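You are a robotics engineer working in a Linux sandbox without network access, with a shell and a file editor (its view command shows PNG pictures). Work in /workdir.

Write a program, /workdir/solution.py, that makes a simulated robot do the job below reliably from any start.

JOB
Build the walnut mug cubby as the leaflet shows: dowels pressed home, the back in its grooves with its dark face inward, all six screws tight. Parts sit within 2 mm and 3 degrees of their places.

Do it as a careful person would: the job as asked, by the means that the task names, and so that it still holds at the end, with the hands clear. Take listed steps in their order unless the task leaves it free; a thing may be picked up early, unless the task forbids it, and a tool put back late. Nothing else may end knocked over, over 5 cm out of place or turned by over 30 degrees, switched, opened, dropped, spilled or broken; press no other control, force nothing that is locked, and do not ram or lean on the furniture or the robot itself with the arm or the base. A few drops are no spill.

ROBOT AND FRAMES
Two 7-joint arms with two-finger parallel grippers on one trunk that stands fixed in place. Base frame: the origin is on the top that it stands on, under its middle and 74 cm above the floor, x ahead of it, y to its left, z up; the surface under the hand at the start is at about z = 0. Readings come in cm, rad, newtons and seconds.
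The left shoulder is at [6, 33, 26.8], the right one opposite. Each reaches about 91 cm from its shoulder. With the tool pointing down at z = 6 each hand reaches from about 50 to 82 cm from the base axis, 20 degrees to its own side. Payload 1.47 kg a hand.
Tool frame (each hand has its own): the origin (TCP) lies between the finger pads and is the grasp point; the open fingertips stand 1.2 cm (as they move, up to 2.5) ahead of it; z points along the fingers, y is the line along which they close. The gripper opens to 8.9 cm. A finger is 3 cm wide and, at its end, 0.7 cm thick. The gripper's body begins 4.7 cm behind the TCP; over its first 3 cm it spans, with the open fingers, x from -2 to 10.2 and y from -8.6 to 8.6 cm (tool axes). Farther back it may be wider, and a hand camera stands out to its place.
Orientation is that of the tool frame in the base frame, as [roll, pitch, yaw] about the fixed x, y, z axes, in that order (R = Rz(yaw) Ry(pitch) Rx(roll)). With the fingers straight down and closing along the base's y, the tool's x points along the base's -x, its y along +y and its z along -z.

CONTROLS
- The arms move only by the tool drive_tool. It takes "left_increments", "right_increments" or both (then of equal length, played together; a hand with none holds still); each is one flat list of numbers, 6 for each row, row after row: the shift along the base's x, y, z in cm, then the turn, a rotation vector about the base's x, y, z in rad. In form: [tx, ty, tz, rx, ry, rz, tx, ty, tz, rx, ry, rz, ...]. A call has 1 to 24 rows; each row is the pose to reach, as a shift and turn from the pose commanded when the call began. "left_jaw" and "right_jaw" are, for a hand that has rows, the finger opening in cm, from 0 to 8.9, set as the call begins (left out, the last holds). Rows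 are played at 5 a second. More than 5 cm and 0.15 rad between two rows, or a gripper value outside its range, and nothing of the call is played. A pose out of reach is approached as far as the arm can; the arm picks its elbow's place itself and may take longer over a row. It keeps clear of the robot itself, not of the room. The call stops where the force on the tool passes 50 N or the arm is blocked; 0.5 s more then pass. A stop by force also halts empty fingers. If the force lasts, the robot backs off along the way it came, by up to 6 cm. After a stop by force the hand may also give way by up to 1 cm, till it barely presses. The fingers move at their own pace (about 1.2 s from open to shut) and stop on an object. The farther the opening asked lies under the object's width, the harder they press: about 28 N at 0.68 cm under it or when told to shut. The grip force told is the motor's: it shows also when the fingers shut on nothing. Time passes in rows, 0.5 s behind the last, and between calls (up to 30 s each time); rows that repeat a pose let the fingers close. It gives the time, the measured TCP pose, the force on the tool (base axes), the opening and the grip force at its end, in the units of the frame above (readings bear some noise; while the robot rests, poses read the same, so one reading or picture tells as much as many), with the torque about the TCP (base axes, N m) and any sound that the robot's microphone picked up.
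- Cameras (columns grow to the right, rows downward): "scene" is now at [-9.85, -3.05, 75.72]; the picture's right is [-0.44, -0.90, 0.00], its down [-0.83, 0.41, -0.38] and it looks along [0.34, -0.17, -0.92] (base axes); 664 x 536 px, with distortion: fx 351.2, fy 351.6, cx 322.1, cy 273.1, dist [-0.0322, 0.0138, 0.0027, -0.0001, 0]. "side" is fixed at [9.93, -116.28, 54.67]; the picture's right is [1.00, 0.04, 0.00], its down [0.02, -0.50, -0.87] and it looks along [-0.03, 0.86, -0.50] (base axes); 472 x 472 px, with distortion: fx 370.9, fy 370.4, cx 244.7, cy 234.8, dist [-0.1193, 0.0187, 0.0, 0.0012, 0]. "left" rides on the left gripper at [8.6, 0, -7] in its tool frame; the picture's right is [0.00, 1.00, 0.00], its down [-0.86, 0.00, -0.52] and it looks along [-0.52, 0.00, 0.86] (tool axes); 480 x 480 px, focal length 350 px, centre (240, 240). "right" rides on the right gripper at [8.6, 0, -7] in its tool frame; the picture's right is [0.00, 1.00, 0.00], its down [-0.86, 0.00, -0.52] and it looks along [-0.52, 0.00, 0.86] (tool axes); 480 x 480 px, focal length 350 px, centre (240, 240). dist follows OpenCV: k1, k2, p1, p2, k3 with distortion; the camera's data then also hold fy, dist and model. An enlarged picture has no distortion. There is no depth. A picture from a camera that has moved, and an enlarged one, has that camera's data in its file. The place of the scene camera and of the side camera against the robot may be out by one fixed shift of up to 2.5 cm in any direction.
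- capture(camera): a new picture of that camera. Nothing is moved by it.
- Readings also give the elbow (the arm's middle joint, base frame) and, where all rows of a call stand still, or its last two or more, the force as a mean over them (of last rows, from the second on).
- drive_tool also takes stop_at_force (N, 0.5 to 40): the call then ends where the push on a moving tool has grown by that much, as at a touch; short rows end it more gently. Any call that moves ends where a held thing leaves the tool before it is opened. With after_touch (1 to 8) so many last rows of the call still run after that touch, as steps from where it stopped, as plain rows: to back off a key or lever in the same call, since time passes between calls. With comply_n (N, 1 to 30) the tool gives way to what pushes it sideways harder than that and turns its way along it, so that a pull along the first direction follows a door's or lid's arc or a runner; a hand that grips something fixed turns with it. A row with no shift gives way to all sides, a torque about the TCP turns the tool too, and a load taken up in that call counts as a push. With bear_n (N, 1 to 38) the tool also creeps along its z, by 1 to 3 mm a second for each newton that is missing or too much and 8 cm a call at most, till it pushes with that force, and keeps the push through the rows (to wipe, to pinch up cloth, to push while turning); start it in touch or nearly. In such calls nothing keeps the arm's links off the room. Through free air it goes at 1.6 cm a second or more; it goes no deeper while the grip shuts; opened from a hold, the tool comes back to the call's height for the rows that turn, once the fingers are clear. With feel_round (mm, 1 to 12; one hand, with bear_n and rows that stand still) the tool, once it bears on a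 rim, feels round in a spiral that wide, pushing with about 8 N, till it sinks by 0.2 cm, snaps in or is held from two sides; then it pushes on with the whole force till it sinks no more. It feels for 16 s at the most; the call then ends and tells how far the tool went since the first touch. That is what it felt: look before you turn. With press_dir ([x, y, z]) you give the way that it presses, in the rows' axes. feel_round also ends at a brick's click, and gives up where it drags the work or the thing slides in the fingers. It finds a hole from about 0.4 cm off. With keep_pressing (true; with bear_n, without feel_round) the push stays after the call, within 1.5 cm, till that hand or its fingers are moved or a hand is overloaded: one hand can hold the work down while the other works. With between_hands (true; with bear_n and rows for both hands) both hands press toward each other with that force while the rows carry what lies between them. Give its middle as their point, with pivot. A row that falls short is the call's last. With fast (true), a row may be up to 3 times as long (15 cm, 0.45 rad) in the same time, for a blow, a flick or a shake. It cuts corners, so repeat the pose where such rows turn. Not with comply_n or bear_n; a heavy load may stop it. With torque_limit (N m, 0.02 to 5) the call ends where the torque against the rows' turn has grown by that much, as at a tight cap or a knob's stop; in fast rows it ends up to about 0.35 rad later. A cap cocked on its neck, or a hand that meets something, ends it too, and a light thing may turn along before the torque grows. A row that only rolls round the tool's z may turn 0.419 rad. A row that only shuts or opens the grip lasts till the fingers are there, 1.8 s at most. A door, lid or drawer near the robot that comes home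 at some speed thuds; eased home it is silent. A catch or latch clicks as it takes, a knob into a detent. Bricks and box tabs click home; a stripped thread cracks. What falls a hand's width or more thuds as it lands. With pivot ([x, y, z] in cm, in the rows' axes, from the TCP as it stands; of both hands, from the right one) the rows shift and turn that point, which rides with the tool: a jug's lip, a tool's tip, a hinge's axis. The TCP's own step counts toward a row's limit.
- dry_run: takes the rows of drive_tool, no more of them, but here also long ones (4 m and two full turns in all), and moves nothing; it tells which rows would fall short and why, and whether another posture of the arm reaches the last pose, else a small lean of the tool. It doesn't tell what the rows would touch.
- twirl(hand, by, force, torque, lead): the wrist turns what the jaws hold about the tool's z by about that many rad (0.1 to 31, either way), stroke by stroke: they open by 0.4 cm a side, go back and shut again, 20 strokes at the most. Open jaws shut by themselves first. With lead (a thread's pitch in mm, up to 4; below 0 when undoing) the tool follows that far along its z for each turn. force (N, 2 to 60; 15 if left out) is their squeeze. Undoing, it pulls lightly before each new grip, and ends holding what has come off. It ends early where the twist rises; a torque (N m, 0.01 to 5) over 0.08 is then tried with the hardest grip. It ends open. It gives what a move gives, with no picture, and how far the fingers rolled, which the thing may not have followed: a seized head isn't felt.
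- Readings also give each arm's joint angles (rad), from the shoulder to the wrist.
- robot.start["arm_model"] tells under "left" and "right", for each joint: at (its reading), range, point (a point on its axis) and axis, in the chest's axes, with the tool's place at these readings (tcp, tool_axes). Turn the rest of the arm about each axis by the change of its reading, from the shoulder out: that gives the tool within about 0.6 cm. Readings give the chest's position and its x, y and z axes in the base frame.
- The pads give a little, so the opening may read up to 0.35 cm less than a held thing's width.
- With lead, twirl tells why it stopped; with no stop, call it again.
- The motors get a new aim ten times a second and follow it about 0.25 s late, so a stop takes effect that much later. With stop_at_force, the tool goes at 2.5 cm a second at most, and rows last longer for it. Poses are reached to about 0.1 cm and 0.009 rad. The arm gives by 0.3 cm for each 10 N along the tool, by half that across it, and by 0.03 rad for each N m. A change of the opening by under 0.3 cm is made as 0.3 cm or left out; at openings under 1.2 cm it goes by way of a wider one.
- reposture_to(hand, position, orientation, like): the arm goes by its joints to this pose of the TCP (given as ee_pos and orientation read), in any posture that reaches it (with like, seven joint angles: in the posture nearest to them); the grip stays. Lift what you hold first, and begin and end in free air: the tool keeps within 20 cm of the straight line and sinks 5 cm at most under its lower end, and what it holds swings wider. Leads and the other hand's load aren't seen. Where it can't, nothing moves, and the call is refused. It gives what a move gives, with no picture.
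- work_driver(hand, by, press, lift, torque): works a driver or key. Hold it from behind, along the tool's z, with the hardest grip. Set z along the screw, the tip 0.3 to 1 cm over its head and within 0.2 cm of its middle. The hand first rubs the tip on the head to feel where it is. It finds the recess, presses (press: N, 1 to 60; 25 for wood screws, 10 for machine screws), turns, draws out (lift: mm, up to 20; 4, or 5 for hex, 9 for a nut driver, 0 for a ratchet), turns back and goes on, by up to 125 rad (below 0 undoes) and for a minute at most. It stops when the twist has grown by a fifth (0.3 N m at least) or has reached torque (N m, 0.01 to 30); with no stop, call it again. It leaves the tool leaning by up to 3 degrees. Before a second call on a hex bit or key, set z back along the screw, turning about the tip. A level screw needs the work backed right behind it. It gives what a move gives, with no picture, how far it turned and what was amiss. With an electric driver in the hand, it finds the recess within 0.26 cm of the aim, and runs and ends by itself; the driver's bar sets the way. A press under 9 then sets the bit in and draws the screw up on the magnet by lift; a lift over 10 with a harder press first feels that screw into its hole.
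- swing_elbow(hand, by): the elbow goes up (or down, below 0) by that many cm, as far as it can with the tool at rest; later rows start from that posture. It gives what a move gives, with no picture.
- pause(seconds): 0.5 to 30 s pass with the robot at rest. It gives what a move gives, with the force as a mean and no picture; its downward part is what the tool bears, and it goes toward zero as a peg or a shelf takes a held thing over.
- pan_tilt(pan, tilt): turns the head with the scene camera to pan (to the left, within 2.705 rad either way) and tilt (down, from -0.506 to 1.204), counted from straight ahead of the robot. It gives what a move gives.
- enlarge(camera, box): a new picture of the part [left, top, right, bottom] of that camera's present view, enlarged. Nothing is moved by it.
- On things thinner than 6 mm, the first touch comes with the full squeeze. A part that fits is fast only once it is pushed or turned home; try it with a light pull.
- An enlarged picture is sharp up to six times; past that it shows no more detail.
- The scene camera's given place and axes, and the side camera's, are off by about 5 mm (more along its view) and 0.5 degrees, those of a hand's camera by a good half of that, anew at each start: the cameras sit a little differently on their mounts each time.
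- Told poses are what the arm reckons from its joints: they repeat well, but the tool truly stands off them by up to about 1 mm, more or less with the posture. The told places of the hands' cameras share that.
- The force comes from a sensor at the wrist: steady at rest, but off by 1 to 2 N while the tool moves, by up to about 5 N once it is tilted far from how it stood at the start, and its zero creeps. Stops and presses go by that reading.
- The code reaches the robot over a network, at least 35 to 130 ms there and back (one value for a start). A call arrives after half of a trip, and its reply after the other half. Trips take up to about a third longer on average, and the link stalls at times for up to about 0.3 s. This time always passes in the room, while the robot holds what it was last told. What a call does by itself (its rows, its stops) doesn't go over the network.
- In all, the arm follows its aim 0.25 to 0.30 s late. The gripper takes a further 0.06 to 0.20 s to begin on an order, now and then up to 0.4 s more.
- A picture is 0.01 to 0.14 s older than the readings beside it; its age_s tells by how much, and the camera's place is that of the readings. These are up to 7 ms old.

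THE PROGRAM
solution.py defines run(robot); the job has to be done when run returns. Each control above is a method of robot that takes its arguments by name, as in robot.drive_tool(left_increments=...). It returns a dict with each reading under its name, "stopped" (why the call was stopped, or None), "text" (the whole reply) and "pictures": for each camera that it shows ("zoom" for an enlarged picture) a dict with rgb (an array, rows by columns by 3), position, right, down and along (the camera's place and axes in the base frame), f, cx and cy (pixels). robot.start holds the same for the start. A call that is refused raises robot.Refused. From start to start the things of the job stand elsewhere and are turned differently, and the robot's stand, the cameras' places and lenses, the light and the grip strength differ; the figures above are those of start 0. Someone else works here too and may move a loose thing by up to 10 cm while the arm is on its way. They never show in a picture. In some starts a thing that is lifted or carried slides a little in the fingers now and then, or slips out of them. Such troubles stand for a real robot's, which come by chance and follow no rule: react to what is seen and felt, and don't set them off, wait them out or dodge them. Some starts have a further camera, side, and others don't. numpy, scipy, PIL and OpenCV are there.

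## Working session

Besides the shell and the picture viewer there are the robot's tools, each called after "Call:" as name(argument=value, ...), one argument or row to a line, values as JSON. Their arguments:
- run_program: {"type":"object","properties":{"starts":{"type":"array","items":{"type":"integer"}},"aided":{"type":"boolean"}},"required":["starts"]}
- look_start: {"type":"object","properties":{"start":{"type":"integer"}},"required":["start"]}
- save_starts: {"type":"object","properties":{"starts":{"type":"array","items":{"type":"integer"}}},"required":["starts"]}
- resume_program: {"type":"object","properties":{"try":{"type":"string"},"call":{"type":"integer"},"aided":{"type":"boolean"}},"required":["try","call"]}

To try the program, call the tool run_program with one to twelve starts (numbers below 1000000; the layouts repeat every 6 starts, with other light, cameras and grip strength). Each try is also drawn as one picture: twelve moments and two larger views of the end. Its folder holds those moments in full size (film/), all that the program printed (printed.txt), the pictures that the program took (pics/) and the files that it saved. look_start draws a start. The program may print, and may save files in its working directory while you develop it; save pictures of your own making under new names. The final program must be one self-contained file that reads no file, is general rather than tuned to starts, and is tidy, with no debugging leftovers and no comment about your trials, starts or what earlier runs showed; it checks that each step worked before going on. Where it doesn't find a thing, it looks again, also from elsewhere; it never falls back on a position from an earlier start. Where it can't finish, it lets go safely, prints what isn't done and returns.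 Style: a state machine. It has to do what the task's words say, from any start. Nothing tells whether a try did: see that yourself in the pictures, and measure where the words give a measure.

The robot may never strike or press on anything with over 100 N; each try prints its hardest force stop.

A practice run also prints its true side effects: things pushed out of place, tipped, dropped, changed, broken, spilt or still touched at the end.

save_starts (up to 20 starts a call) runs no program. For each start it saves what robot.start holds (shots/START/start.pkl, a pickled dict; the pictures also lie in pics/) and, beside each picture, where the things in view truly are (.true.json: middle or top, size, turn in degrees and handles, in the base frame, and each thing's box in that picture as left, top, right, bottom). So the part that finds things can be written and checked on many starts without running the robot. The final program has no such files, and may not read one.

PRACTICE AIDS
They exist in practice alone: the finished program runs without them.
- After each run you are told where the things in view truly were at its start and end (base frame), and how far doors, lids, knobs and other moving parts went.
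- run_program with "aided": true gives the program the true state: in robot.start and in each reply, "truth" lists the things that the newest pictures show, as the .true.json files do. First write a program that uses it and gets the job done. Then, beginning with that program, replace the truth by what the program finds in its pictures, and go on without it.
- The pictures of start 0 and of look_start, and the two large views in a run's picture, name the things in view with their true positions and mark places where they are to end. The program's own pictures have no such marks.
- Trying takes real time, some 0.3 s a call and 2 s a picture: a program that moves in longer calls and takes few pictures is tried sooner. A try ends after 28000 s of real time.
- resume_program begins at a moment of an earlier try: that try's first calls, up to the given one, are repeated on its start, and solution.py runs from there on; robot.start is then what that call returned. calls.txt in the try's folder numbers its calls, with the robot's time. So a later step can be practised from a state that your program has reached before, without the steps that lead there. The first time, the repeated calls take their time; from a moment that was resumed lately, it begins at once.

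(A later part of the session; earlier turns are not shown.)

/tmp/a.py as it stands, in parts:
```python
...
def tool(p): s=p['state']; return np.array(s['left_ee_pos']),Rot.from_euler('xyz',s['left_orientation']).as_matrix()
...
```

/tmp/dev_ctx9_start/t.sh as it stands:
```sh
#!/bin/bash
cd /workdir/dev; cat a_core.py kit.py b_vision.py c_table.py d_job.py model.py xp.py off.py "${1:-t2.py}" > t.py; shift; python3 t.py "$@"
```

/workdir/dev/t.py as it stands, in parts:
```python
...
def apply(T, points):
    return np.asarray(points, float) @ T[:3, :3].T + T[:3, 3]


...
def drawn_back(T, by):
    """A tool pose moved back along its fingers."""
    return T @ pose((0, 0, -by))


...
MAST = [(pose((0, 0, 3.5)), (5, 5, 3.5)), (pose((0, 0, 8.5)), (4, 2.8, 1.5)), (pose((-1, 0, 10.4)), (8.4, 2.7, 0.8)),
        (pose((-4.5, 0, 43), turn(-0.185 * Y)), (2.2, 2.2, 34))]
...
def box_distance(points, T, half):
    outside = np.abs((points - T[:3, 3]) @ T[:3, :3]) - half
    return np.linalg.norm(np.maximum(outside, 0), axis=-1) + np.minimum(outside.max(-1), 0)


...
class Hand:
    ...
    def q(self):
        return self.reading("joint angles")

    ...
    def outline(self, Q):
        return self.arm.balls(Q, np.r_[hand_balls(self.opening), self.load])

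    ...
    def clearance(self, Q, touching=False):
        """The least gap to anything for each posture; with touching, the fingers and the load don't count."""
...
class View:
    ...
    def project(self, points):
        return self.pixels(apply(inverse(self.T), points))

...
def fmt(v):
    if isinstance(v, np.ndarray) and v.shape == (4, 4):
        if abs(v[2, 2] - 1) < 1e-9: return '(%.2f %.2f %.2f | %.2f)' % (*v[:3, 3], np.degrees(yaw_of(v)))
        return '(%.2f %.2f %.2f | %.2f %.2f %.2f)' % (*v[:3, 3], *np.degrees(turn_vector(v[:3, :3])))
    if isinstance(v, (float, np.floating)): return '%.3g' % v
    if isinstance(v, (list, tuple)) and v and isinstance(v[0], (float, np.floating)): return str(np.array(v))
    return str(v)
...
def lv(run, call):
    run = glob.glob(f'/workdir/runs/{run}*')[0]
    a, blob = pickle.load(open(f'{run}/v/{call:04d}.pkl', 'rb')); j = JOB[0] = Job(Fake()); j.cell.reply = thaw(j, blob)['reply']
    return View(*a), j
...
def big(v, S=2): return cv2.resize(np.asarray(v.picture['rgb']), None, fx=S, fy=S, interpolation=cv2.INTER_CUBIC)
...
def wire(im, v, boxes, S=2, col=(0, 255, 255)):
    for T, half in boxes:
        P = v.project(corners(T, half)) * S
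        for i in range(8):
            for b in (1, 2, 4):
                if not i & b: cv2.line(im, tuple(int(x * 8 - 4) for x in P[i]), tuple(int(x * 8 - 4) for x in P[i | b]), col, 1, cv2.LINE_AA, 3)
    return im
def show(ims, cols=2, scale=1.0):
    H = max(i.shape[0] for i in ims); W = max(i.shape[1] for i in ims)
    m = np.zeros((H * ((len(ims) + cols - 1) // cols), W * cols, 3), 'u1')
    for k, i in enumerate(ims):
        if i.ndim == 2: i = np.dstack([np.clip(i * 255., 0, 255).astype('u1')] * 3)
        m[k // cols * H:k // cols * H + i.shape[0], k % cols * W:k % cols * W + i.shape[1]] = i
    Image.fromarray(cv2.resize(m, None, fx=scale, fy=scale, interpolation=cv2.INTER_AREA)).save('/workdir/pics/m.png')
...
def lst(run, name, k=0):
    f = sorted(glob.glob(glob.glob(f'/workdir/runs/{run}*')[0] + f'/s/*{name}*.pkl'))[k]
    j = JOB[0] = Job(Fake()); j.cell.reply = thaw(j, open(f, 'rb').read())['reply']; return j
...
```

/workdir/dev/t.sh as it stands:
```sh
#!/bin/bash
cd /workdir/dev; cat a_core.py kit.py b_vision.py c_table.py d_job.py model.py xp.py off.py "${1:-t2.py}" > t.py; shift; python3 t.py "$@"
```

```bash
cd /workdir/dev; cat b_vision.py
```

```text
# ---------------------------------------------------------------- seeing

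class View:
    """A picture of a hand's camera, with the camera's pose and the tool's. Colours count from the table's."""

    def __init__(self, picture, camera_error, table_colour, opening):
        axes = nearest_rotation(np.c_[picture["right"], picture["down"], picture["along"]])
        self.picture, self.told = picture, pose(picture["position"], axes)
        self.T, self.tool = self.told @ camera_error, self.told @ inverse(MOUNT)
        self.f, self.centre = picture["f"], np.array([picture["cx"], picture["cy"]], float)
        self.rgb = cv2.GaussianBlur(np.asarray(picture["rgb"], np.float32), (0, 0), 0.8)
        self.size = np.array(self.rgb.shape[1::-1])
        colour = self.rgb / table_colour * np.mean(table_colour) + 12
        self.grey = colour.mean(2)
        self.red, self.yellow = np.moveaxis(np.log(colour[..., :2] / colour[..., 1:]), 2, 0)
        self.unwooden = 2.5 * (colour[..., 1] - colour[..., 0])
        reach = TIP - 1.3 * (opening / WIDE_OPEN) ** 2
        self.fingers = [(self.tool @ pose((0, s * (opening / 2 + 0.8), reach - 4)), (1.8, 0.95, 4.2)) for s in (-1, 1)]

    def pixels(self, in_camera):
        return self.centre + self.f * in_camera[..., :2] / np.maximum(in_camera[..., 2:], 0.1)

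    def project(self, points):
        return self.pixels(apply(inverse(self.T), points))

    def inside(self, pixels, border=3):
        return ((pixels > border) & (pixels < self.size - 1 - border)).all(-1)

    def at_height(self, pixels, z):
        rays = np.concatenate([(pixels - self.centre) / self.f, np.ones(np.shape(pixels)[:-1] + (1,))], -1)
        rays = rays @ self.T[:3, :3].T
        return self.T[:3, 3] + rays * ((z - self.T[2, 3]) / np.minimum(rays[..., 2], -1e-3))[..., None]

    def meets(self, points, boxes):
        """How far before each point, in cm, the line of sight through it first meets one of the boxes."""
        before = np.full(len(points), -np.inf)
        for T, half in boxes:
            eye = apply(inverse(T), self.T[:3, 3])
            ray = apply(inverse(T), points) - eye + 1e-9
            a, b = (np.negative(half) - eye) / ray, (np.array(half) - eye) / ray
            enter, leave = np.minimum(a, b).max(-1), np.maximum(a, b).min(-1)
            hit = (enter < leave) & (leave > 0)
            before = np.maximum(before, np.where(hit, (1 - enter) * np.linalg.norm(ray, axis=-1), -np.inf))
        return before

    def sees(self, points, boxes=()):
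        """Which points lie in the picture and are hidden neither by the fingers nor by these boxes."""
        return self.inside(self.project(points)) & (self.meets(points, [*self.fingers, *boxes]) < 0.25)


def table_colour(views):
    """The commonest colour in the middle of the table."""
    points = np.mgrid[0:60, -36:36, 0:1].reshape(3, -1).T.astype(float)
    colours = np.concatenate([view.rgb[tuple(view.project(points[view.sees(points)]).astype(int).T[::-1])]
                              for view in views])
    colours = np.log(colours + 1)
    middle = np.median(colours, 0)
    for spread in (0.3, 0.15, 0.08):
        off = colours - middle
        middle = colours[np.abs(off - 0.7 * off.mean(1, keepdims=True)).max(1) < spread].mean(0)
    return np.exp(middle)


def corners(T, half):
    return apply(T, np.mgrid[-1:2:2, -1:2:2, -1:2:2].reshape(3, -1).T * half)


def is_wood(view):
    return view.red > 0.1


def is_pale_wood(view):
    return (view.red > 0.08) & (view.yellow > 0.08) & (view.grey > 0.4 * np.percentile(view.grey, 70))


def is_yellow(view):
    return view.yellow > 0.65


def is_not_table(view):
    tint = np.hypot(cv2.blur(view.red, (5, 5)), cv2.blur(view.yellow, (5, 5)))
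    return ndimage.binary_closing(tint > 0.035, np.ones((3, 3)), 4, border_value=1)


# For each thing: its colour, the bounds of x and y, the turns and the spacing to try, and the least score to accept.
SEARCH = {"rack": (is_wood, (10, -90), (50, 90), range(-36, 37, 12), 5.0, 0.65),
          "cubby": (is_wood, (10, -70), (50, 70), (-30, 0, 30), 4.0, 0.7),
          "driver": (is_yellow, (0, -95), (60, 95), (0,), 2.5, 0.35),
          "block": (is_wood, (0, -95), (60, 95), range(-60, 91, 30), 2.5, 0.55),
          "stand": (is_pale_wood, (-3, -95), (50, 95), range(-60, 91, 30), 2.5, 0.6),
          "leaflet": (is_not_table, (38, -60), (72, 60), (-20, 0, 20), 6.0, 0.3)}


class Silhouettes:
    """Finds where on the table a thing stands by laying its shape over the patches of its colour."""

    SHRINK = 3

    def __init__(self, views, colour, solids, hiders=()):
        self.views, self.solids = views, [np.array(solid, float) for solid in solids]
        self.middle = np.concatenate(self.solids).mean(0)
        self.masks = [cv2.resize(colour(view).astype(np.float32), tuple(view.size // self.SHRINK),
                                 interpolation=cv2.INTER_AREA) for view in views]
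        self.clear = [1 - self.draw(view, [corners(*box) for box in (*view.fingers, *hiders)]) for view in views]

    def draw(self, view, solids):
        canvas = np.zeros(view.size[::-1] // self.SHRINK, np.uint8)
        for solid in solids:
            outline = cv2.convexHull(np.clip((view.project(solid) / self.SHRINK - 0.5) * 8, -3e4, 3e4).astype(np.int32))
            cv2.fillConvexPoly(canvas, outline, 1, shift=3)
        return canvas

    def score(self, place):
        """The share of the colour inside the shape, less its share in a band around it."""
        T, sums = flat(*place), np.zeros(4)
        solids = [apply(T, solid) for solid in self.solids]
        for view, mask, clear in zip(self.views, self.masks, self.clear):
            if view.inside(view.project(apply(T, self.middle)), -0.25 * view.size[0]):
                shape = self.draw(view, solids)
                band = (cv2.dilate(shape, np.ones((7, 7))) - shape) & clear
                shape &= clear
                sums += [cv2.mean(mask, shape)[0] * shape.sum(), shape.sum(), cv2.mean(mask, band)[0] * band.sum(), band.sum()]
        return sums[0] / (sums[1] + 15) - (sums[2] + 10) / (sums[3] + 20)

    def find(self, low, high, yaws, spacing):
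        """The best pose with x and y between these bounds, and its score."""
        grid = np.mgrid[low[0]:high[0]:spacing, low[1]:high[1]:spacing, 0:1].reshape(3, -1).T
        probes = grid + (0, 0, self.middle[2])
        hits, misses = np.zeros((2, len(grid)))
        for view, mask in zip(self.views, self.masks):
            seen = view.sees(probes)
            on = sample(cv2.dilate(mask, np.ones((3, 3))), view.project(probes) / self.SHRINK) > 0.5
            hits, misses = hits + (seen & on), misses + (seen & ~on)
        places = [(x, y, yaw) for x, y, _ in grid[hits > 2 * misses] for yaw in yaws]
        if not places:
            return None, 0.0
        best = [self.climb(np.array(place), spacing / 2) for place in sorted(places, key=self.score)[-3:]]
        score, place = max(best, key=lambda found: found[0])
        return flat(*place), score

    def climb(self, place, step):
        score, size = self.score(place), np.linalg.norm(np.ptp(np.concatenate(self.solids), axis=0)[:2]) / 2
        while step > 0.15:
            tries = place + step * np.mgrid[-1:2, -1:2, -1:2].reshape(3, -1).T * (1, 1, 1 / size)
            scores = [self.score(p) for p in tries]
            if max(scores) > score:
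                score, place = max(scores), tries[int(np.argmax(scores))]
            else:
                step /= 2
        return score, place


def sample(image, pixels):
    return ndimage.map_coordinates(image, [pixels[..., 1] - 0.5, pixels[..., 0] - 0.5], order=1, mode="nearest")


RING = 16


def box_outline(T, half, eye, rounding, spacing=0.4):
    """Rows (point, direction, way out) along the rounded edges of a box that bound it as seen from the eye."""
    facing, core = apply(inverse(T), eye), np.array(half) - rounding
    rows = [np.zeros((0, 3, 3))]
    for axis in range(3):
        a, b = (axis + 1) % 3, (axis + 2) % 3
        reach = max(core[axis] - 0.18, 0)
        for sa, sb in ((1, 1), (1, -1), (-1, 1), (-1, -1)):
            first, second = sa * facing[a] > core[a], sb * facing[b] > core[b]
            if first != second:
                edge = np.zeros((max(int(2 * reach / spacing) + 1, 8 * (reach > 0)), 3, 3))
                edge[:, 0, axis], edge[:, 1, axis] = np.linspace(-reach, reach, len(edge)), 1
                edge[:, 0, a], edge[:, 0, b] = sa * core[a], sb * core[b]
                out = unit(np.cross(edge[0, 1], edge[0, 0] - facing))
                edge[:, 2] = out * np.sign(sa * out[a] + sb * out[b])
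                edge[:, 0] += rounding * edge[:, 2]
                rows.append(edge)
    rows = np.concatenate(rows) @ T[:3, :3].T
    rows[:, 0] += T[:3, 3]
    return rows


def ring_outline(centres, radius):
    """The same for level circles."""
    angles = np.linspace(0, 2 * np.pi, RING, endpoint=False)
    out = np.c_[np.cos(angles), np.sin(angles), 0 * angles]
    rows = [np.stack([c + radius * out, np.cross(Z, out), out], 1) for c in np.reshape(centres, (-1, 3))]
    return np.concatenate([np.zeros((0, 3, 3)), *rows])


class Sighting:
    """The edges of one rigid thing in one view: the outline of its boxes, or else its round spots.

    `place` gives the thing's pose from the numbers that are sought. The image is lower inside the edges."""

    def __init__(self, view, place, boxes=(), hiders=(), rings=None, image=None, camera=None, rounding=0.12):
        self.view, self.place, self.boxes, self.hiders, self.rings = view, place, boxes, hiders, rings
        self.image = image if image is not None else view.unwooden if rings is None else view.grey
        self.camera = camera or (lambda numbers: view.T)
        self.rounding = rounding

    def in_camera(self, numbers, points):
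        return apply(inverse(self.camera(numbers)) @ self.place(numbers), points)

    def visible(self, T):
        """The edge rows that are in sight; of an outline, those that have no other box right beside them."""
        view, solids = self.view, [*self.hiders, *((T @ B, half) for B, half in self.boxes)]
        if self.rings is not None:
            seen = view.sees(apply(T, self.rings[:, 0]), solids)
            return self.rings[np.repeat(seen.reshape(-1, RING).all(1), RING)]
        eye = apply(inverse(T), view.T[:3, 3])
        rows = np.concatenate([box_outline(B, half, eye, self.rounding) for B, half in self.boxes])
        free = [np.isinf(view.meets(apply(T, rows[:, 0] + (gap + 0.42 * self.rounding) * rows[:, 2]), solids))
                for gap in (0.03, 0.25)]
        return rows[view.sees(apply(T, rows[:, 0]), self.hiders) & free[0] & free[1]]

    def search(self, numbers, reach):
        """Looks for each edge point within `reach` cm across the edge."""
        view, rows = self.view, self.visible(self.place(numbers))
        reach = reach if self.rings is None else min(reach, 0.5)
        points = self.in_camera(numbers, rows[:, 0])
        pixels = view.pixels(points)
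        along, out = (view.pixels(self.in_camera(numbers, rows[:, 0] + 0.05 * rows[:, k])) - pixels for k in (1, 2))
        along /= np.linalg.norm(along, axis=1, keepdims=True) + 1e-9
        normal = along[:, ::-1] * (1, -1)
        normal *= np.sign((normal * out).sum(1))[:, None]
        scale = points[:, 2] / view.f
        span = int(np.clip(reach / np.median(scale), 2, 70)) + 2 if len(rows) else 2
        offsets = np.arange(-span, span + 1)
        grid = pixels[:, None] + offsets[:, None] * normal[:, None]
        profile = np.mean([sample(self.image, grid + s * along[:, None]) for s in (-1.5, 0, 1.5)], 0)
        rise = ndimage.gaussian_filter1d(profile, 0.8, axis=1, order=1, mode="nearest") * view.inside(grid, 1)
        peaks = (rise[:, 1:-1] >= rise[:, :-2]) & (rise[:, 1:-1] > rise[:, 2:])
        best = 1 + np.argmax(peaks * rise[:, 1:-1] * (1 - 0.4 * np.abs(offsets[1:-1]) / span), 1)
        before, top, after = (rise[np.arange(len(rows)), best + k] for k in (-1, 0, 1))
        found = (top > 2) & (top >= np.maximum(before, after)) & (top > before + after - top)
        offset = offsets[best] + 0.5 * (before - after) / np.minimum(before - 2 * top + after, -1e-9)
        if self.rings is not None and len(rows):
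            swell = np.median((offset * scale).reshape(-1, 2, RING // 2).mean(1), 1)
            offset -= np.repeat(np.clip(swell, -0.08, 0.08), RING) / scale
        self.expected, self.points = len(rows), rows[found, 0]
        self.normal, self.scale = normal[found], scale[found]
        self.target = (pixels + offset[:, None] * normal)[found]
        inner, outer = (sample(view.red, self.target + k * self.normal) for k in (-2, 0.5))
        shaded = (outer > 0.5 * inner) & (self.rings is None)  # more wood lies beyond: a narrow face in the shade
        self.trust = np.where(shaded & (shaded.sum() < 0.6 * len(shaded)), 0.15, 1)

    def misfit(self, numbers):
        """How far, in cm, each edge point that was found lies from the model; the last number is the blur's share."""
        pixels = self.view.pixels(self.in_camera(numbers, self.points))
        blur = numbers[-1] * (self.rings is None)
        return (((pixels - self.target) * self.normal).sum(1) - blur) * self.scale

    def support(self, numbers, tolerance=0.05):
        close = np.abs(self.misfit(numbers)) < np.maximum(tolerance, 0.8 * self.scale)
        return close.sum() / max(self.expected, 1)


class Fit:
    """The numbers that lay the models of some sightings best onto their pictures."""

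    def __init__(self, sightings, spread, reach):
        spread = np.r_[spread, 0.3]
        numbers = np.zeros(len(spread))
        for reach in [*np.geomspace(reach, 0.15, int(np.log(reach / 0.15) / 0.5) + 2), 0.15]:
            for sighting in sightings:
                sighting.search(numbers, reach)
            for _ in range(4):
                misfit = self.misfit(sightings, numbers)
                noise = np.maximum(reach / 5, 0.5 * np.concatenate([s.scale for s in sightings]))
                weight = 0.5 * np.concatenate([s.trust for s in sightings]) / (noise * (1 + (misfit / noise) ** 2) ** 0.7)
                J = np.stack([self.misfit(sightings, numbers + 1e-3 * d) - misfit for d in np.diag(spread)], 1) * 1e3
                J *= weight[:, None]
                information = J.T @ J + np.eye(len(spread))
                numbers = numbers - spread * np.linalg.solve(information, J.T @ (weight * misfit) + numbers / spread)
        self.sightings, self.solution, self.numbers = sightings, numbers, numbers[:-1]
        self.doubt = (np.sqrt(np.diag(np.linalg.inv(information))) * spread)[:-1]
        self.supports = [s.support(numbers) for s in sightings]
        self.support = np.average(self.supports, weights=[s.expected + 1e-9 for s in sightings])

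    def share(self, tolerance):
        """The share of the edge points in sight that lie within this distance of the model."""
        for sighting in self.sightings:
            sighting.search(self.solution, 2 * tolerance)
        close = sum(s.support(self.solution, tolerance) * s.expected for s in self.sightings)
        return close / max(sum(s.expected for s in self.sightings), 20)

    @staticmethod
    def misfit(sightings, numbers):
        return np.concatenate([s.misfit(numbers) for s in sightings])


def dowel_slide(view, T):
    """How much lower than the pose T says the end of a held dowel is seen."""
    slide = np.arange(-0.8, 1.6, 0.02)
    end = np.outer(slide + DOWEL / 2 + 0.12, -Z)
    yellow = np.mean([sample(view.yellow, view.project(apply(T, end + y * Y))) for y in (-0.1, 0, 0.1)], 0)
    fall = -ndimage.gaussian_filter1d(yellow, 4, order=1, mode="nearest") / 0.02
    log("dowel slide", slide[np.argmax(fall)], fall.max())
    return slide[np.argmax(fall)] if fall.max() > 0.35 else 0.0


def bar_end(view):
    """Where, in the tool's frame, the green end of the driver's bar is seen; its width tells how far away it is."""
    green = ndimage.binary_opening(view.red < -0.3, iterations=2)
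    share = np.clip((-0.15 - view.red) / 0.3, 0, 1) * ndimage.binary_dilation(green, iterations=5)
    first, last = np.argmax(green.any(1)) + (view.f * np.array([0.012, 0.028])).astype(int)
    if last > FRAME or share[first:last].sum(1).min() < 0.025 * view.f:
        raise Trouble("the driver isn't seen in the hand")
    columns = share[first:last].mean(0)
    middle, width = np.average(np.arange(len(columns)) + 0.5, weights=columns), columns.sum()
    top = first - np.median(share[:first, int(middle - width / 4):int(middle + width / 4)].sum(0))
    return apply(inverse(view.tool) @ view.T, np.r_[(middle, top) - view.centre, view.f] * BAR_WIDTH / width)


def screw_hangs(view, bit):
    """Whether a steel shank, bluer than what lies beside it, is seen under the bit."""
    line = np.outer(np.linspace(1.2, 2.9, 12), Z)
    across = np.array([sample(view.yellow, view.project(apply(view.tool @ bit, line + y * Y)))
                       for y in (-0.6, -0.12, 0, 0.12, 0.6)])
    log("shank", np.median(across[[0, 4]].min(0) - across[1:4].min(0)))
    return np.median(across[[0, 4]].min(0) - across[1:4].min(0)) > 0.05


def spot_offset(view, point, radius, image):
    """How far from a point a round spot is seen, which is lower in the image than what is around it; or None."""
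    rim = Sighting(view, lambda n: pose((*n[:2], 0)), rings=ring_outline(point, radius), image=image)
    fit = Fit([rim], (0.2, 0.2), 0.5)
    log("spot", fit.numbers, fit.support, rim.expected)
    return np.r_[fit.numbers, 0] if fit.support > 0.6 else None


def screw_head(view, point):
    return spot_offset(view, point, HEAD_RADIUS, 100 * view.red)
```

```bash
cd /workdir/dev; grep -E 'bit at \(|bit off|worked|tip|shank' ../runs/065_start25/log.txt | sed 's/the driver has come to a stand: the screw is home, or wants a harder push/STAND/; s/ yaw.*//' | awk -F'[][ ]' '$2<=912' | cut -c1-150; cat > t2.py <<'E'
ims=[]
for c in (874,885,890,897,902,912):
    v,j=lv('065_start25',c)
    im=big(v)
    for z in (0,1.2,2.9):
        p=v.project(apply(v.tool@j.bit,(0,0,z)))*2; cv2.circle(im,tuple(int(x) for x in p),4,(0,255,255),1)
    if c>=897:
        p=v.project(apply(j.place['cubby'],j.hole))*2; cv2.circle(im,tuple(int(x) for x in p),4,(255,0,255),1)
    ims.append(im)
show(ims,3,0.5)
E
./t.sh t2.py
```

```text
[746 1302] bit at (0.12 0.28 18.75 | -0.91 0.39 0.00) bar [2.242 0.121 8.742] shift [0.011 0.121 0.124]
[746 1302] bit off [ 0.082 -0.079 -0.   ]
[746 1302] tip [ 0.202  0.202 18.745] (-0.03 -4.06 0.00 | -0.05)
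[754 1314] bit at (0.24 0.18 18.71 | -0.85 0.53 0.00) bar [2.259 0.113 8.698] shift [ 0.06  -0.009 -0.149]
[757 1355] worked None bit at [ 8.701 -3.888  5.926]
[760 1358] bit at (0.10 0.02 18.68 | -0.32 0.05 0.00) bar [2.198 0.043 8.684] shift [-0.026 -0.07  -0.1  ]
[760 1358] shank 0.31
[771 1373] bit at (0.05 0.02 18.71 | -0.32 -0.11 -0.00) bar [2.176 0.043 8.722] shift [-0.057  0.001  0.122]
[771 1373] shank 0.152
[773 1405] worked STAND bit at [22.461 40.484 21.494]
[776 1407] bit at (-0.06 0.01 18.74 | -0.30 -0.47 -0.00) bar [2.129 0.041 8.765] shift [-0.079 -0.003  0.121]
[776 1407] shank -0.00952
[776 1407] bit off [0.186 0.043 0.   ]
[786 1421] bit at (-0.00 0.05 18.77 | -0.32 -0.65 -0.00) bar [2.105 0.043 8.808] shift [-0.064  0.003  0.141]
[790 1463] worked None bit at [11.999 -1.099  5.539]
[793 1466] bit at (0.07 0.05 18.71 | -0.33 -0.41 -0.00) bar [2.136 0.045 8.739] shift [ 0.097  0.001 -0.228]
[793 1466] shank 0.306
[802 1479] bit at (0.03 0.04 18.73 | -0.31 -0.55 -0.00) bar [2.118 0.041 8.765] shift [-0.041 -0.003  0.082]
[802 1479] shank 0.084
[805 1512] worked STAND bit at [30.794 40.769 21.347]
[808 1514] bit at (0.03 0.03 18.72 | -0.28 -0.54 -0.00) bar [2.119 0.038 8.753] shift [ 0.014 -0.003 -0.044]
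[808 1514] shank 0.00251
[808 1514] bit off [0.024 0.009 0.   ]
[816 1527] bit at (0.10 0.06 18.67 | -0.34 -0.35 -0.00) bar [2.144 0.045 8.693] shift [ 0.082  0.007 -0.199]
[820 1572] worked None bit at [ 8.397 -6.994  5.701]
[823 1574] bit at (0.16 0.05 18.60 | -0.32 -0.17 -0.00) bar [2.168 0.043 8.617] shift [ 0.099 -0.003 -0.258]
[823 1574] shank 0.341
[829 1583] bit at (0.11 0.05 18.62 | -0.30 -0.31 -0.00) bar [2.149 0.04  8.647] shift [-0.045 -0.002  0.094]
[829 1583] shank 0.131
[831 1616] worked STAND bit at [23.935  8.059 21.416]
[834 1619] bit at (0.08 0.03 18.64 | -0.26 -0.41 -0.00) bar [2.136 0.035 8.662] shift [-0.025 -0.005  0.045]
[834 1619] shank -0.00432
[834 1619] bit off [-0.02   0.043 -0.   ]
[840 1626] bit at (0.02 0.06 18.67 | -0.27 -0.59 -0.00) bar [2.113 0.037 8.706] shift [-0.064  0.001  0.142]
[842 1669] worked None bit at [ 11.126 -10.138   5.68 ]
[845 1672] bit at (0.10 0.06 18.61 | -0.25 -0.33 -0.00) bar [2.147 0.034 8.637] shift [ 0.098 -0.003 -0.223]
[845 1672] shank 0.142
[852 1683] bit at (0.06 0.05 18.62 | -0.25 -0.45 -0.00) bar [2.131 0.033 8.652] shift [-0.027 -0.001  0.042]
[852 1683] shank 0.137
[854 1716] worked STAND bit at [32.26   8.361 21.587]
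[857 1718] bit at (0.02 0.04 18.63 | -0.21 -0.58 -0.00) bar [2.114 0.028 8.662] shift [-0.023 -0.005  0.024]
[857 1718] shank 0.0028
[857 1718] bit off [-0.085  0.069 -0.001]
[863 1726] bit at (-0.08 0.09 18.66 | -0.22 -0.74 -0.00) bar [2.092 0.03  8.704] shift [-0.06   0.002  0.134]
[865 1759] worked None bit at [ 10.896 -13.051   5.736]
[868 1761] bit at (-0.06 0.10 18.67 | -0.24 -0.68 -0.00) bar [2.1   0.033 8.708] shift [0.    0.004 0.024]
[868 1761] shank 0.295
[874 1770] bit at (0.26 0.10 18.39 | -0.27 0.40 0.00) bar [2.237 0.037 8.39 ] shift [ 0.142  0.004 -0.317]
[874 1770] shank 0.171
[876 1809] worked STAND bit at [23.462 24.004 21.636]
[879 1812] bit at (0.27 0.10 18.38 | -0.26 0.42 0.00) bar [2.239 0.035 8.374] shift [ 0.019 -0.002 -0.058]
[879 1812] shank -0.0275
[879 1812] bit off [-0.316 -0.018  0.003]
[885 1820] bit at (-0.29 0.08 18.67 | -0.24 -0.80 -0.00) bar [2.08  0.033 8.713] shift [-0.152 -0.002  0.341]
[887 1861] worked None bit at [12.451  1.96   5.619]
[890 1864] bit at (-0.25 0.09 18.63 | -0.26 -0.66 -0.00) bar [2.098 0.035 8.663] shift [ 0.067  0.002 -0.168]
[890 1864] shank 0.129
[897 1876] bit at (-0.27 0.08 18.64 | -0.23 -0.73 -0.00) bar [2.088 0.031 8.683] shift [-0.028 -0.004  0.064]
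[897 1876] shank 0.0784
[899 1922] worked the bit climbs out: the screw is home, or wants a harder push bit at [31.695 24.517 20.778]
[902 1924] bit at (-0.68 0.07 18.31 | -0.19 -2.10 -0.00) bar [1.917 0.026 8.407] shift [-0.179 -0.005 -0.273]
[902 1924] shank 0.0136
[907 1928] bit at (-0.70 0.07 18.31 | -0.21 -2.17 -0.00) bar [1.909 0.028 8.417] shift [-0.016  0.003  0.029]
[909 1954] worked the bit has left its recess bit at [31.97  24.306 21.014]
[912 1956] bit at (-1.50 -0.15 18.23 | 0.55 -4.86 -0.02) bar [ 1.569 -0.068  8.468] shift [-0.302 -0.095 -0.022]
[912 1956] shank 0.0004
```

View /workdir/pics/m.png

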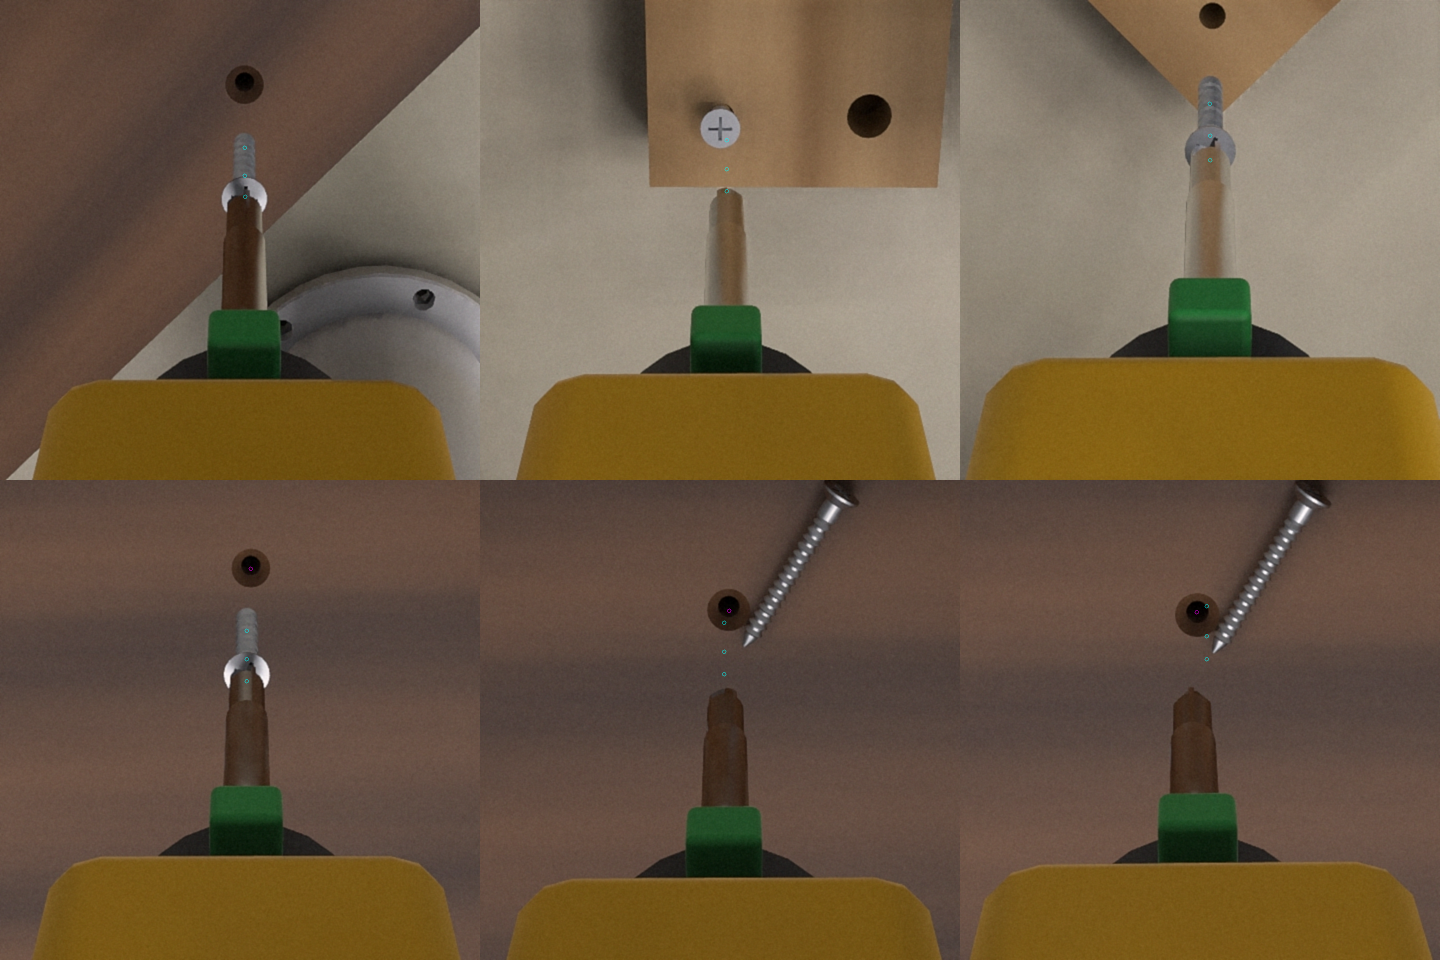

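```bash
cd /workdir/runs; f(){ awk -F'[][ ]' -v a=$2 -v b=$3 '$2>=a&&$2<=b' 065_start$1/log.txt | sed 's/; the commanded pose is now the measured one//; s/(the readings are from after the stop)//; s/the driver has come to a stand: the screw is home, or wants a harder push/STAND/' | cut -c1-${4:-170}; echo; }; f 20 503 522; f 21 302 310; f 22 426 434; f 26 317 325;  f 20 874 893 210 | grep -v 'bit at ('; f 26 843 860 210| grep -v 'bit at ('; f 23 884 900 210| grep -v 'bit at ('; f 26 978 1019; f 19 890 900 | grep -v 'bit at ('
```

```text
[503 861] STATE press_dowel divider [3.5 0.  1.6] real 572
[508 867]    press [-3.2 -0.6 12.8] height 0.186 None
[509 869]    press [-2.   0.8 19.8] height -0.114 None
[510 870]    press [-3.6  0.1 28.8] height -0.274 None
[511 871]    press [ 1.2  0.4 31. ] height -0.314 None
[512 872]    press [ 3.1  0.  28.9] height -0.334 None
[512 872] pressed -0.334 [ 3.1  0.  28.9] None
[513 872] STOP drive_tool stopped in row 1 (left hand): the force on the tool passed its limit at 50 N  [-0.6 -0.1  2.1] [ 0.4  0.3 -0.3]
[513 872] TROUBLE press_dowel the left hand was stopped: stopped in row 1 (left hand): the force on the tool passed its limit at 50 N  stopped in row 1 (left hand): the f
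[513 872] STATE press_dowel divider [3.5 0.  1.6] real 580
[516 875] track cubby [-0.045  0.056  0.06 ] share 0.858 [0.816 0.875] doubt [0.01  0.025 0.001]
[520 881]    press [-1.6  1.4 12. ] height -0.174 None
[521 882]    press [-2.2  1.8 27.1] height -0.264 None
[522 883]    press [ 0.1  3.5 29.4] height -0.284 None

[305 510]    press [-1.3  2.2 12.6] height 0.229 None
[306 511]    press [-1.8  3.5 19.8] height -0.0805 None
[307 513]    press [-5.1  3.7 30.1] height -0.181 None
[308 513] STOP drive_tool stopped in row 2 (left hand): the force on the tool passed its limit at 50 N  [0.3 0.3 2.2] [0.3 0.2 0.6]
[308 514]    press [0.1 0.3 1.7] height -0.131 stopped in row 2 (left hand): the force on the tool passed its limit at 50 N 
[308 514] pressed -0.131 [0.1 0.3 1.7] stopped in row 2 (left hand): the force on the tool passed its limit at 50 N 
[309 515] STATE fetch_dowel right side [  3.5 -16.2   1.6] real 354

[429 743]    press [-1.3  1.7 12.6] height 0.196 None
[430 744]    press [ 0.4  5.8 20.9] height -0.124 None
[431 745]    press [-3.9 -3.2 27.7] height -0.244 None
[432 745] STOP drive_tool stopped in row 2 (left hand): the force on the tool passed its limit at 50 N  [-0.7 -0.2  2.9] [ 0.   0.1 -0.4]
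[432 747]    press [-0.5  0.1  3.1] height -0.194 stopped in row 2 (left hand): the force on the tool passed its limit at 50 N 
[432 747] pressed -0.194 [-0.5  0.1  3.1] stopped in row 2 (left hand): the force on the tool passed its limit at 50 N 
[433 748] STATE fetch_board divider [3.5 0.  1.6] real 513

[320 529]    press [-1.6 -1.3  7.9] height 0.252 None
[321 530]    press [ 1.   0.  14.3] height -0.0975 None
[322 532]    press [-2.7  0.  23.1] height -0.308 None
[323 532] STOP drive_tool stopped in row 2 (left hand): the force on the tool passed its limit at 50 N  [0.1 0.  0.5] [0.2 0.2 0.1]
[323 533]    press [-0.3 -0.2  0.7] height -0.328 stopped in row 2 (left hand): the force on the tool passed its limit at 50 N 
[323 533] pressed -0.328 [-0.3 -0.2  0.7] stopped in row 2 (left hand): the force on the tool passed its limit at 50 N 
[325 535] STATE fetch_board right side [  3.5 -16.2   1.6] real 371

[877 1676] track stand [-0.1    0.117  0.009] share 1 [1.] doubt [0.017 0.028 0.004]
[879 1677] spot [-0.01  -0.003] 1 16
[881 1721] worked None bit at [  9.937 -17.235   5.556] yaw -2.09 [ 0.658  0.106  0.881  1.902 -0.105  1.15  -0.508]
[882 1722] TROUBLE fetch_screw the left hand was stopped: out of reach None
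[882 1722] STATE fetch_screw top [ -4.8 -16.2  21.5] real 1216
[884 1723] shank 0.314
[884 1723] STATE drive_screw top [ -4.8 -16.2  21.5] real 1218
[888 1731] track cubby [ 0.042  0.034 -0.104] share 0.935 [0.919 0.656] doubt [0.01  0.016 0.001]
[890 1732] shank 0.134
[892 1734] STOP work_driver STAND [-0.8 -0.1 -3.3] [ 0.4  0.  -0.8]
[892 1767] worked STAND bit at [25.264  7.588 21.446] yaw -0.654 [ 0.862 -0.536  0.045  2.025  0.017  1.623  0.248]
[893 1769] STATE check_screw top [ -4.8 -16.2  21.5] real 1261

[845 1593] track stand [-0.051  0.009 -0.228] share 1 [1.] doubt [0.017 0.028 0.004]
[847 1594] spot [ 0.022 -0.051] 1 16
[849 1637] worked None bit at [ 10.22  -17.31    5.524] yaw -2.09 [ 0.571  0.126  0.963  1.913 -0.117  1.131 -0.511]
[850 1638] TROUBLE fetch_screw the left hand was stopped: out of reach None
[850 1638] STATE fetch_screw top [ -4.8 -16.2  21.5] real 1204
[852 1639] shank 0.315
[852 1639] STATE drive_screw top [ -4.8 -16.2  21.5] real 1206
[857 1647] track cubby [ 0.048  0.004 -0.135] share 0.86 [0.857 0.797] doubt [0.01  0.014 0.001]
[859 1648] shank 0.143

[884 1883] track stand [ 0.048 -0.017 -0.091] share 1 [1.] doubt [0.059 0.032 0.008]
[886 1885] spot [ 0.012 -0.002] 1 16
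[889 1917] worked None bit at [ 16.849 -17.536   5.727] yaw -1.43 [ 2.391  0.264 -1.141  1.817  0.26   1.206 -0.257]
[890 1918] TROUBLE fetch_screw the left hand was stopped: out of reach None
[890 1918] STATE fetch_screw top [ 3.5  0.  21.5] real 1440
[892 1919] shank 0.253
[892 1919] STATE drive_screw top [ 3.5  0.  21.5] real 1442
[898 1930] track cubby [ 0.025 -0.03   0.084] share 0.857 [0.846 1.   ] doubt [0.011 0.018 0.001]
[900 1932] shank 0.106

[980 2202] track block [ 0.018 -0.048  0.181] share 0.943 [0.943] doubt [0.016 0.02  0.003]
[982 2203] bit at (0.40 0.08 18.72 | -0.10 1.71 0.00) bar [2.411 0.013 8.663] shift [-0.116  0.     0.276]
[985 2206] bit at (0.34 0.08 18.77 | -0.09 1.51 0.00) bar [2.385 0.012 8.721] shift [-0.078 -0.001  0.191]
[985 2206] spot [-0.057 -0.002] 0.812 16
[989 2211] holstered [ 0.072 -0.005  5.298] [-0.4  0.4 -1.8]
[990 2213] TROUBLE return_driver the driver doesn't go into its hole None
[990 2213] STATE return_driver top [ 3.5  0.  21.5] real 1690
[994 2216] track block [-0.031  0.029  0.036] share 0.924 [0.924] doubt [0.016 0.02  0.003]
[996 2217] bit at (0.31 0.08 18.81 | -0.10 1.39 0.00) bar [2.37  0.013 8.763] shift [-0.055  0.001  0.144]
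[999 2220] bit at (0.28 0.08 18.83 | -0.08 1.30 0.00) bar [2.357 0.011 8.791] shift [-0.037 -0.002  0.09 ]
[999 2220] spot [-0.005 -0.03 ] 0.812 16
[1001 2223] holstered [-0.129  0.034  5.146] [-1.1  0.3 -3.5]
[1002 2225] TROUBLE return_driver the driver doesn't go into its hole None
[1002 2225] STATE return_driver top [ 3.5  0.  21.5] real 1700
[1006 2229] track block [ 0.023 -0.005 -0.067] share 0.918 [0.911] doubt [0.016 0.02  0.003]
[1008 2230] bit at (0.25 0.08 18.87 | -0.08 1.22 0.00) bar [2.346 0.011 8.827] shift [-0.046  0.     0.124]
[1012 2234] bit at (0.24 0.08 18.87 | -0.08 1.18 0.00) bar [2.341 0.011 8.832] shift [-0.009 -0.001  0.015]
[1012 2234] spot [-0.045 -0.041] 0.812 16
[1014 2240] holstered [-0.086  0.    -0.171] [-1.3  0.1 -2. ]
[1019 2245] driver [ 30.551 -19.639] [4.11  4.128] 0.572
[1019 2245] STATE finish top [ 3.5  0.  21.5] real 1715

[892 1920] track cubby [ 0.038  0.007 -0.024] share 0.872 [0.94 0.5 ] doubt [0.008 0.023 0.001]
[896 1923] SOUND None click
[896 1923] STOP work_driver the twist has grown [-0.2 -0.8 -4.7] [ 0.7  0.2 -0.2]
[896 1943] worked the twist has grown bit at [22.941 23.202 21.421] yaw -0.62 [ 0.592 -0.929 -0.037  2.251 -0.024  1.801 -0.058]
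[897 1945] STATE check_screw top [-4.8  0.  21.5] real 1468
[899 1946] shank -0.0244
[899 1946] spot [ 0.006 -0.041] 1 16
[899 1946] bit off [-0.251 -0.019 -0.005]
[899 1946] STATE fetch_screw top [ 3.5  0.  21.5] real 1470
```

```bash
cd /workdir/dev; cat > t2.py <<'E'
for run,name in (('065_start20','0882_fetch'),('065_start26','0850_fetch'),('065_start23','0890_fetch'),('065_start23','0878_fetch')):
    j=lst(run,name); h=j.main
    print(run, 'now', fmt(h.T), 'tip', apply(h.T,j.tip), 'q', h.q.round(2), 'elbow', j.cell.reply['left_elbow'], 'gap', h.clearance([h.q]), 'far q', j.far.q.round(2))
    print('   worked', fmt(j.worked), apply(j.worked,j.tip)); print('   ', j.cell.reply['text'][:330].replace('\n',' | '))
    P,R=h.outline([h.q]); O,OR=j.far.outline(j.far.q)
    d=np.linalg.norm(P[0][:,None]-O[0][None],axis=2)-R[:,None]-OR[None]; k=np.unravel_index(d.argmin(),d.shape); print('   other',d.min().round(1),k,P[0][k[0]],O[0][k[1]])
    for B,half in MAST: dd=box_distance(P[0],B,half)-R; print('   mast',dd.min().round(1),dd.argmin(),end='')
    print()
E
./t.sh t2.py; grep -h worked ../runs/065_start2[036]/log.txt | grep None | sed 's/.*bit at//'
```

```text
065_start20 now (9.63 -16.82 26.82 | -90.65 155.47 -2.55) tip [  9.947 -17.175   7.446] q [ 0.65  0.09  0.88  1.86 -0.09  1.2  -0.52] elbow [8.19, 26.2, 55.71] gap [0.712] far q [-1.75 -0.06 -0.1   1.4  -0.    1.8   0.  ]
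   worked (9.62 -16.88 24.93 | -90.65 155.47 -2.55) [  9.937 -17.235   5.556]
    clock: 1722.0 | left_ee_pos: [9.63, -16.82, 26.82] | left_orientation: [-3.117, -0.014, -2.086] | left_wrist_force: [-0.6, -0.6, -3.3] | left_ft_torque: [0.1, -0.1, 0.0] | left_opening: 4.22 | left_grasp_force: 27.1 | left_joint angles: [0.654, 0.087, 0.881, 1.862, -0.087, 1.199, -0.52] | left_elbow: [8.19, 26.2, 55.71] | left hand out of reach, 
   other 0.7 (np.int64(28), np.int64(9)) [  4.788 -24.991  35.542] [  6.098 -32.309  38.79 ]
   mast 12.4 47   mast 14.3 44   mast 13.1 44   mast 6.8 21
065_start26 now (9.98 -16.99 26.22 | 90.16 -154.98 2.25) tip [ 10.21  -17.32    7.354] q [ 0.57  0.11  0.96  1.87 -0.1   1.18 -0.52] elbow [8.89, 25.99, 55.6] gap [0.871] far q [-1.84 -0.06 -0.02  1.41 -0.    1.79  0.  ]
   worked (9.99 -16.98 24.39 | 90.16 -154.98 2.25) [ 10.22  -17.31    5.524]
    clock: 1638.0 | left_ee_pos: [9.98, -16.99, 26.22] | left_orientation: [-3.126, -0.023, -2.088] | left_wrist_force: [-0.2, -0.3, -3.7] | left_ft_torque: [0.04, -0.02, 0.02] | left_opening: 4.2 | left_grasp_force: 27.4 | left_joint angles: [0.567, 0.11, 0.965, 1.873, -0.099, 1.182, -0.524] | left_elbow: [8.89, 25.99, 55.6] | left hand out of reach
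   other 0.9 (np.int64(28), np.int64(9)) [  5.206 -25.05   34.858] [  6.171 -32.264  38.786]
   mast 12.4 47   mast 14.3 44   mast 13.0 44   mast 7.3 21
065_start23 now (16.79 -17.39 26.89 | 135.57 -117.47 1.19) tip [ 16.869 -17.536   7.257] q [ 2.39  0.25 -1.14  1.78  0.24  1.24 -0.24] elbow [2.42, 23.08, 54.71] gap [1.25] far q [-1.76 -0.06 -0.09  1.4  -0.    1.8   0.  ]
   worked (16.77 -17.39 25.36 | 135.57 -117.47 1.19) [ 16.849 -17.536   5.727]
    clock: 1917.9 | left_ee_pos: [16.79, -17.39, 26.89] | left_orientation: [-3.141, -0.017, -1.428] | left_wrist_force: [1.1, 0.2, -4.0] | left_ft_torque: [-0.06, 0.16, 0.0] | left_opening: 4.2 | left_grasp_force: 27.3 | left_joint angles: [2.391, 0.248, -1.143, 1.782, 0.243, 1.244, -0.243] | left_elbow: [2.42, 23.08, 54.71] | left hand out of reach
   other 1.3 (np.int64(28), np.int64(8)) [ 18.068 -26.766  35.648] [ 13.463 -33.768  37.79 ]
   mast 16.4 47   mast 18.0 44   mast 15.8 44   mast 7.4 18
065_start23 now (17.60 -16.85 30.04 | -83.13 158.92 -4.12) tip [ 18.27  -17.505  10.495] q [ 1.05  0.08  0.32  1.75 -0.05  1.27 -0.8 ] elbow [8.21, 25.82, 55.6] gap [2.147] far q [-1.76 -0.06 -0.09  1.4  -0.    1.8   0.  ]
   worked (22.52 22.83 41.15 | 169.29 -61.12 0.47) [22.575 22.866 21.583]
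    clock: 1872.0 | left_ee_pos: [17.6, -16.85, 30.04] | left_orientation: [-3.096, -0.012, -2.178] | left_wrist_force: [0.7, 0.1, -3.9] | left_ft_torque: [-0.04, 0.11, 0.0] | left_opening: 4.2 | left_grasp_force: 27.4 | left_joint angles: [1.047, 0.08, 0.319, 1.751, -0.051, 1.274, -0.801] | left_elbow: [8.21, 25.82, 55.6] | left hand out of reach, a
   other 2.1 (np.int64(28), np.int64(8)) [ 11.814 -24.407  38.687] [ 13.463 -33.768  37.79 ]
   mast 17.9 47   mast 19.5 47   mast 17.3 44   mast 12.4 19
 [  9.025 -10.656   5.793] yaw -2.87 [ 1.096 -0.14   0.377  2.119  0.066  1.147 -1.424]
 [  8.131 -14.863   5.659] yaw -2.88 [ 0.901 -0.003  0.616  1.984  0.014  1.145 -1.365]
 [  9.937 -17.235   5.556] yaw -2.09 [ 0.658  0.106  0.881  1.902 -0.105  1.15  -0.508]
 [ 7.09  -8.392  5.647] yaw -1.72 [ 1.143 -0.262  0.363  2.243  0.112  1.112 -0.276]
 [ 14.234 -17.858   5.686] yaw 2.62 [ 0.934  0.145  0.482  1.826 -0.031  1.185 -2.234]
 [ 15.594 -20.771   7.533] yaw 0.621 [ 1.3    0.258  0.141  1.588 -0.087  1.318  2.08 ]
 [12.629 -9.09   5.768] yaw -2.57 [ 0.826 -0.173  0.572  2.136  0.077  1.162 -1.213]
 [ 12.996 -11.987   5.791] yaw -2.57 [ 0.777 -0.065  0.632  2.042  0.026  1.155 -1.176]
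 [ 16.412 -14.594   5.668] yaw -2.57 [ 0.562  0.068  0.82   1.934 -0.066  1.161 -1.164]
 [15.143 -5.589  5.641] yaw -2.57 [ 1.131 -0.258  0.183  2.229  0.058  1.173 -1.29 ]
 [14.69  -2.792  5.736] yaw -1.42 [ 0.941 -0.394  0.344  2.332  0.143  1.18  -0.215]
 [ 16.849 -17.536   5.727] yaw -1.43 [ 2.391  0.264 -1.141  1.817  0.26   1.206 -0.257]
 [  8.491 -14.86    5.629] yaw -2.87 [ 0.935  0.031  0.59   1.962 -0.019  1.159 -1.337]
 [  9.073 -10.684   5.647] yaw -2.87 [ 0.942 -0.159  0.518  2.145  0.103  1.121 -1.457]
 [ 10.22  -17.31    5.524] yaw -2.09 [ 0.571  0.126  0.963  1.913 -0.117  1.131 -0.511]
 [ 16.43  -19.684   7.604] yaw -0.512 [ 0.922  0.246  0.517  1.66  -0.119  1.285  0.949]
 [ 14.511 -17.616   5.865] yaw 2.63 [ 1.037  0.157  0.443  1.824 -0.15   1.178 -2.121]
```

```bash
cd /workdir/dev; cat > t2.py <<'E'
ims=[]
for c in (872,883,885,879):
    v,j=lv('065_start25',c)
    B=v.tool@drawn_back(j.bit,16.5)
    ims.append(wire(big(v),v,[(B,(2.1,2.1,5.5))]))
    print(c,v.f,v.centre)
show(ims,2,0.7)
E
./t.sh t2.py
```

```text
872 349.8 [240. 240.]
883 349.8 [240. 240.]
885 1485.8 [240.  505.5]
879 1447.4 [237.9 504.8]
```

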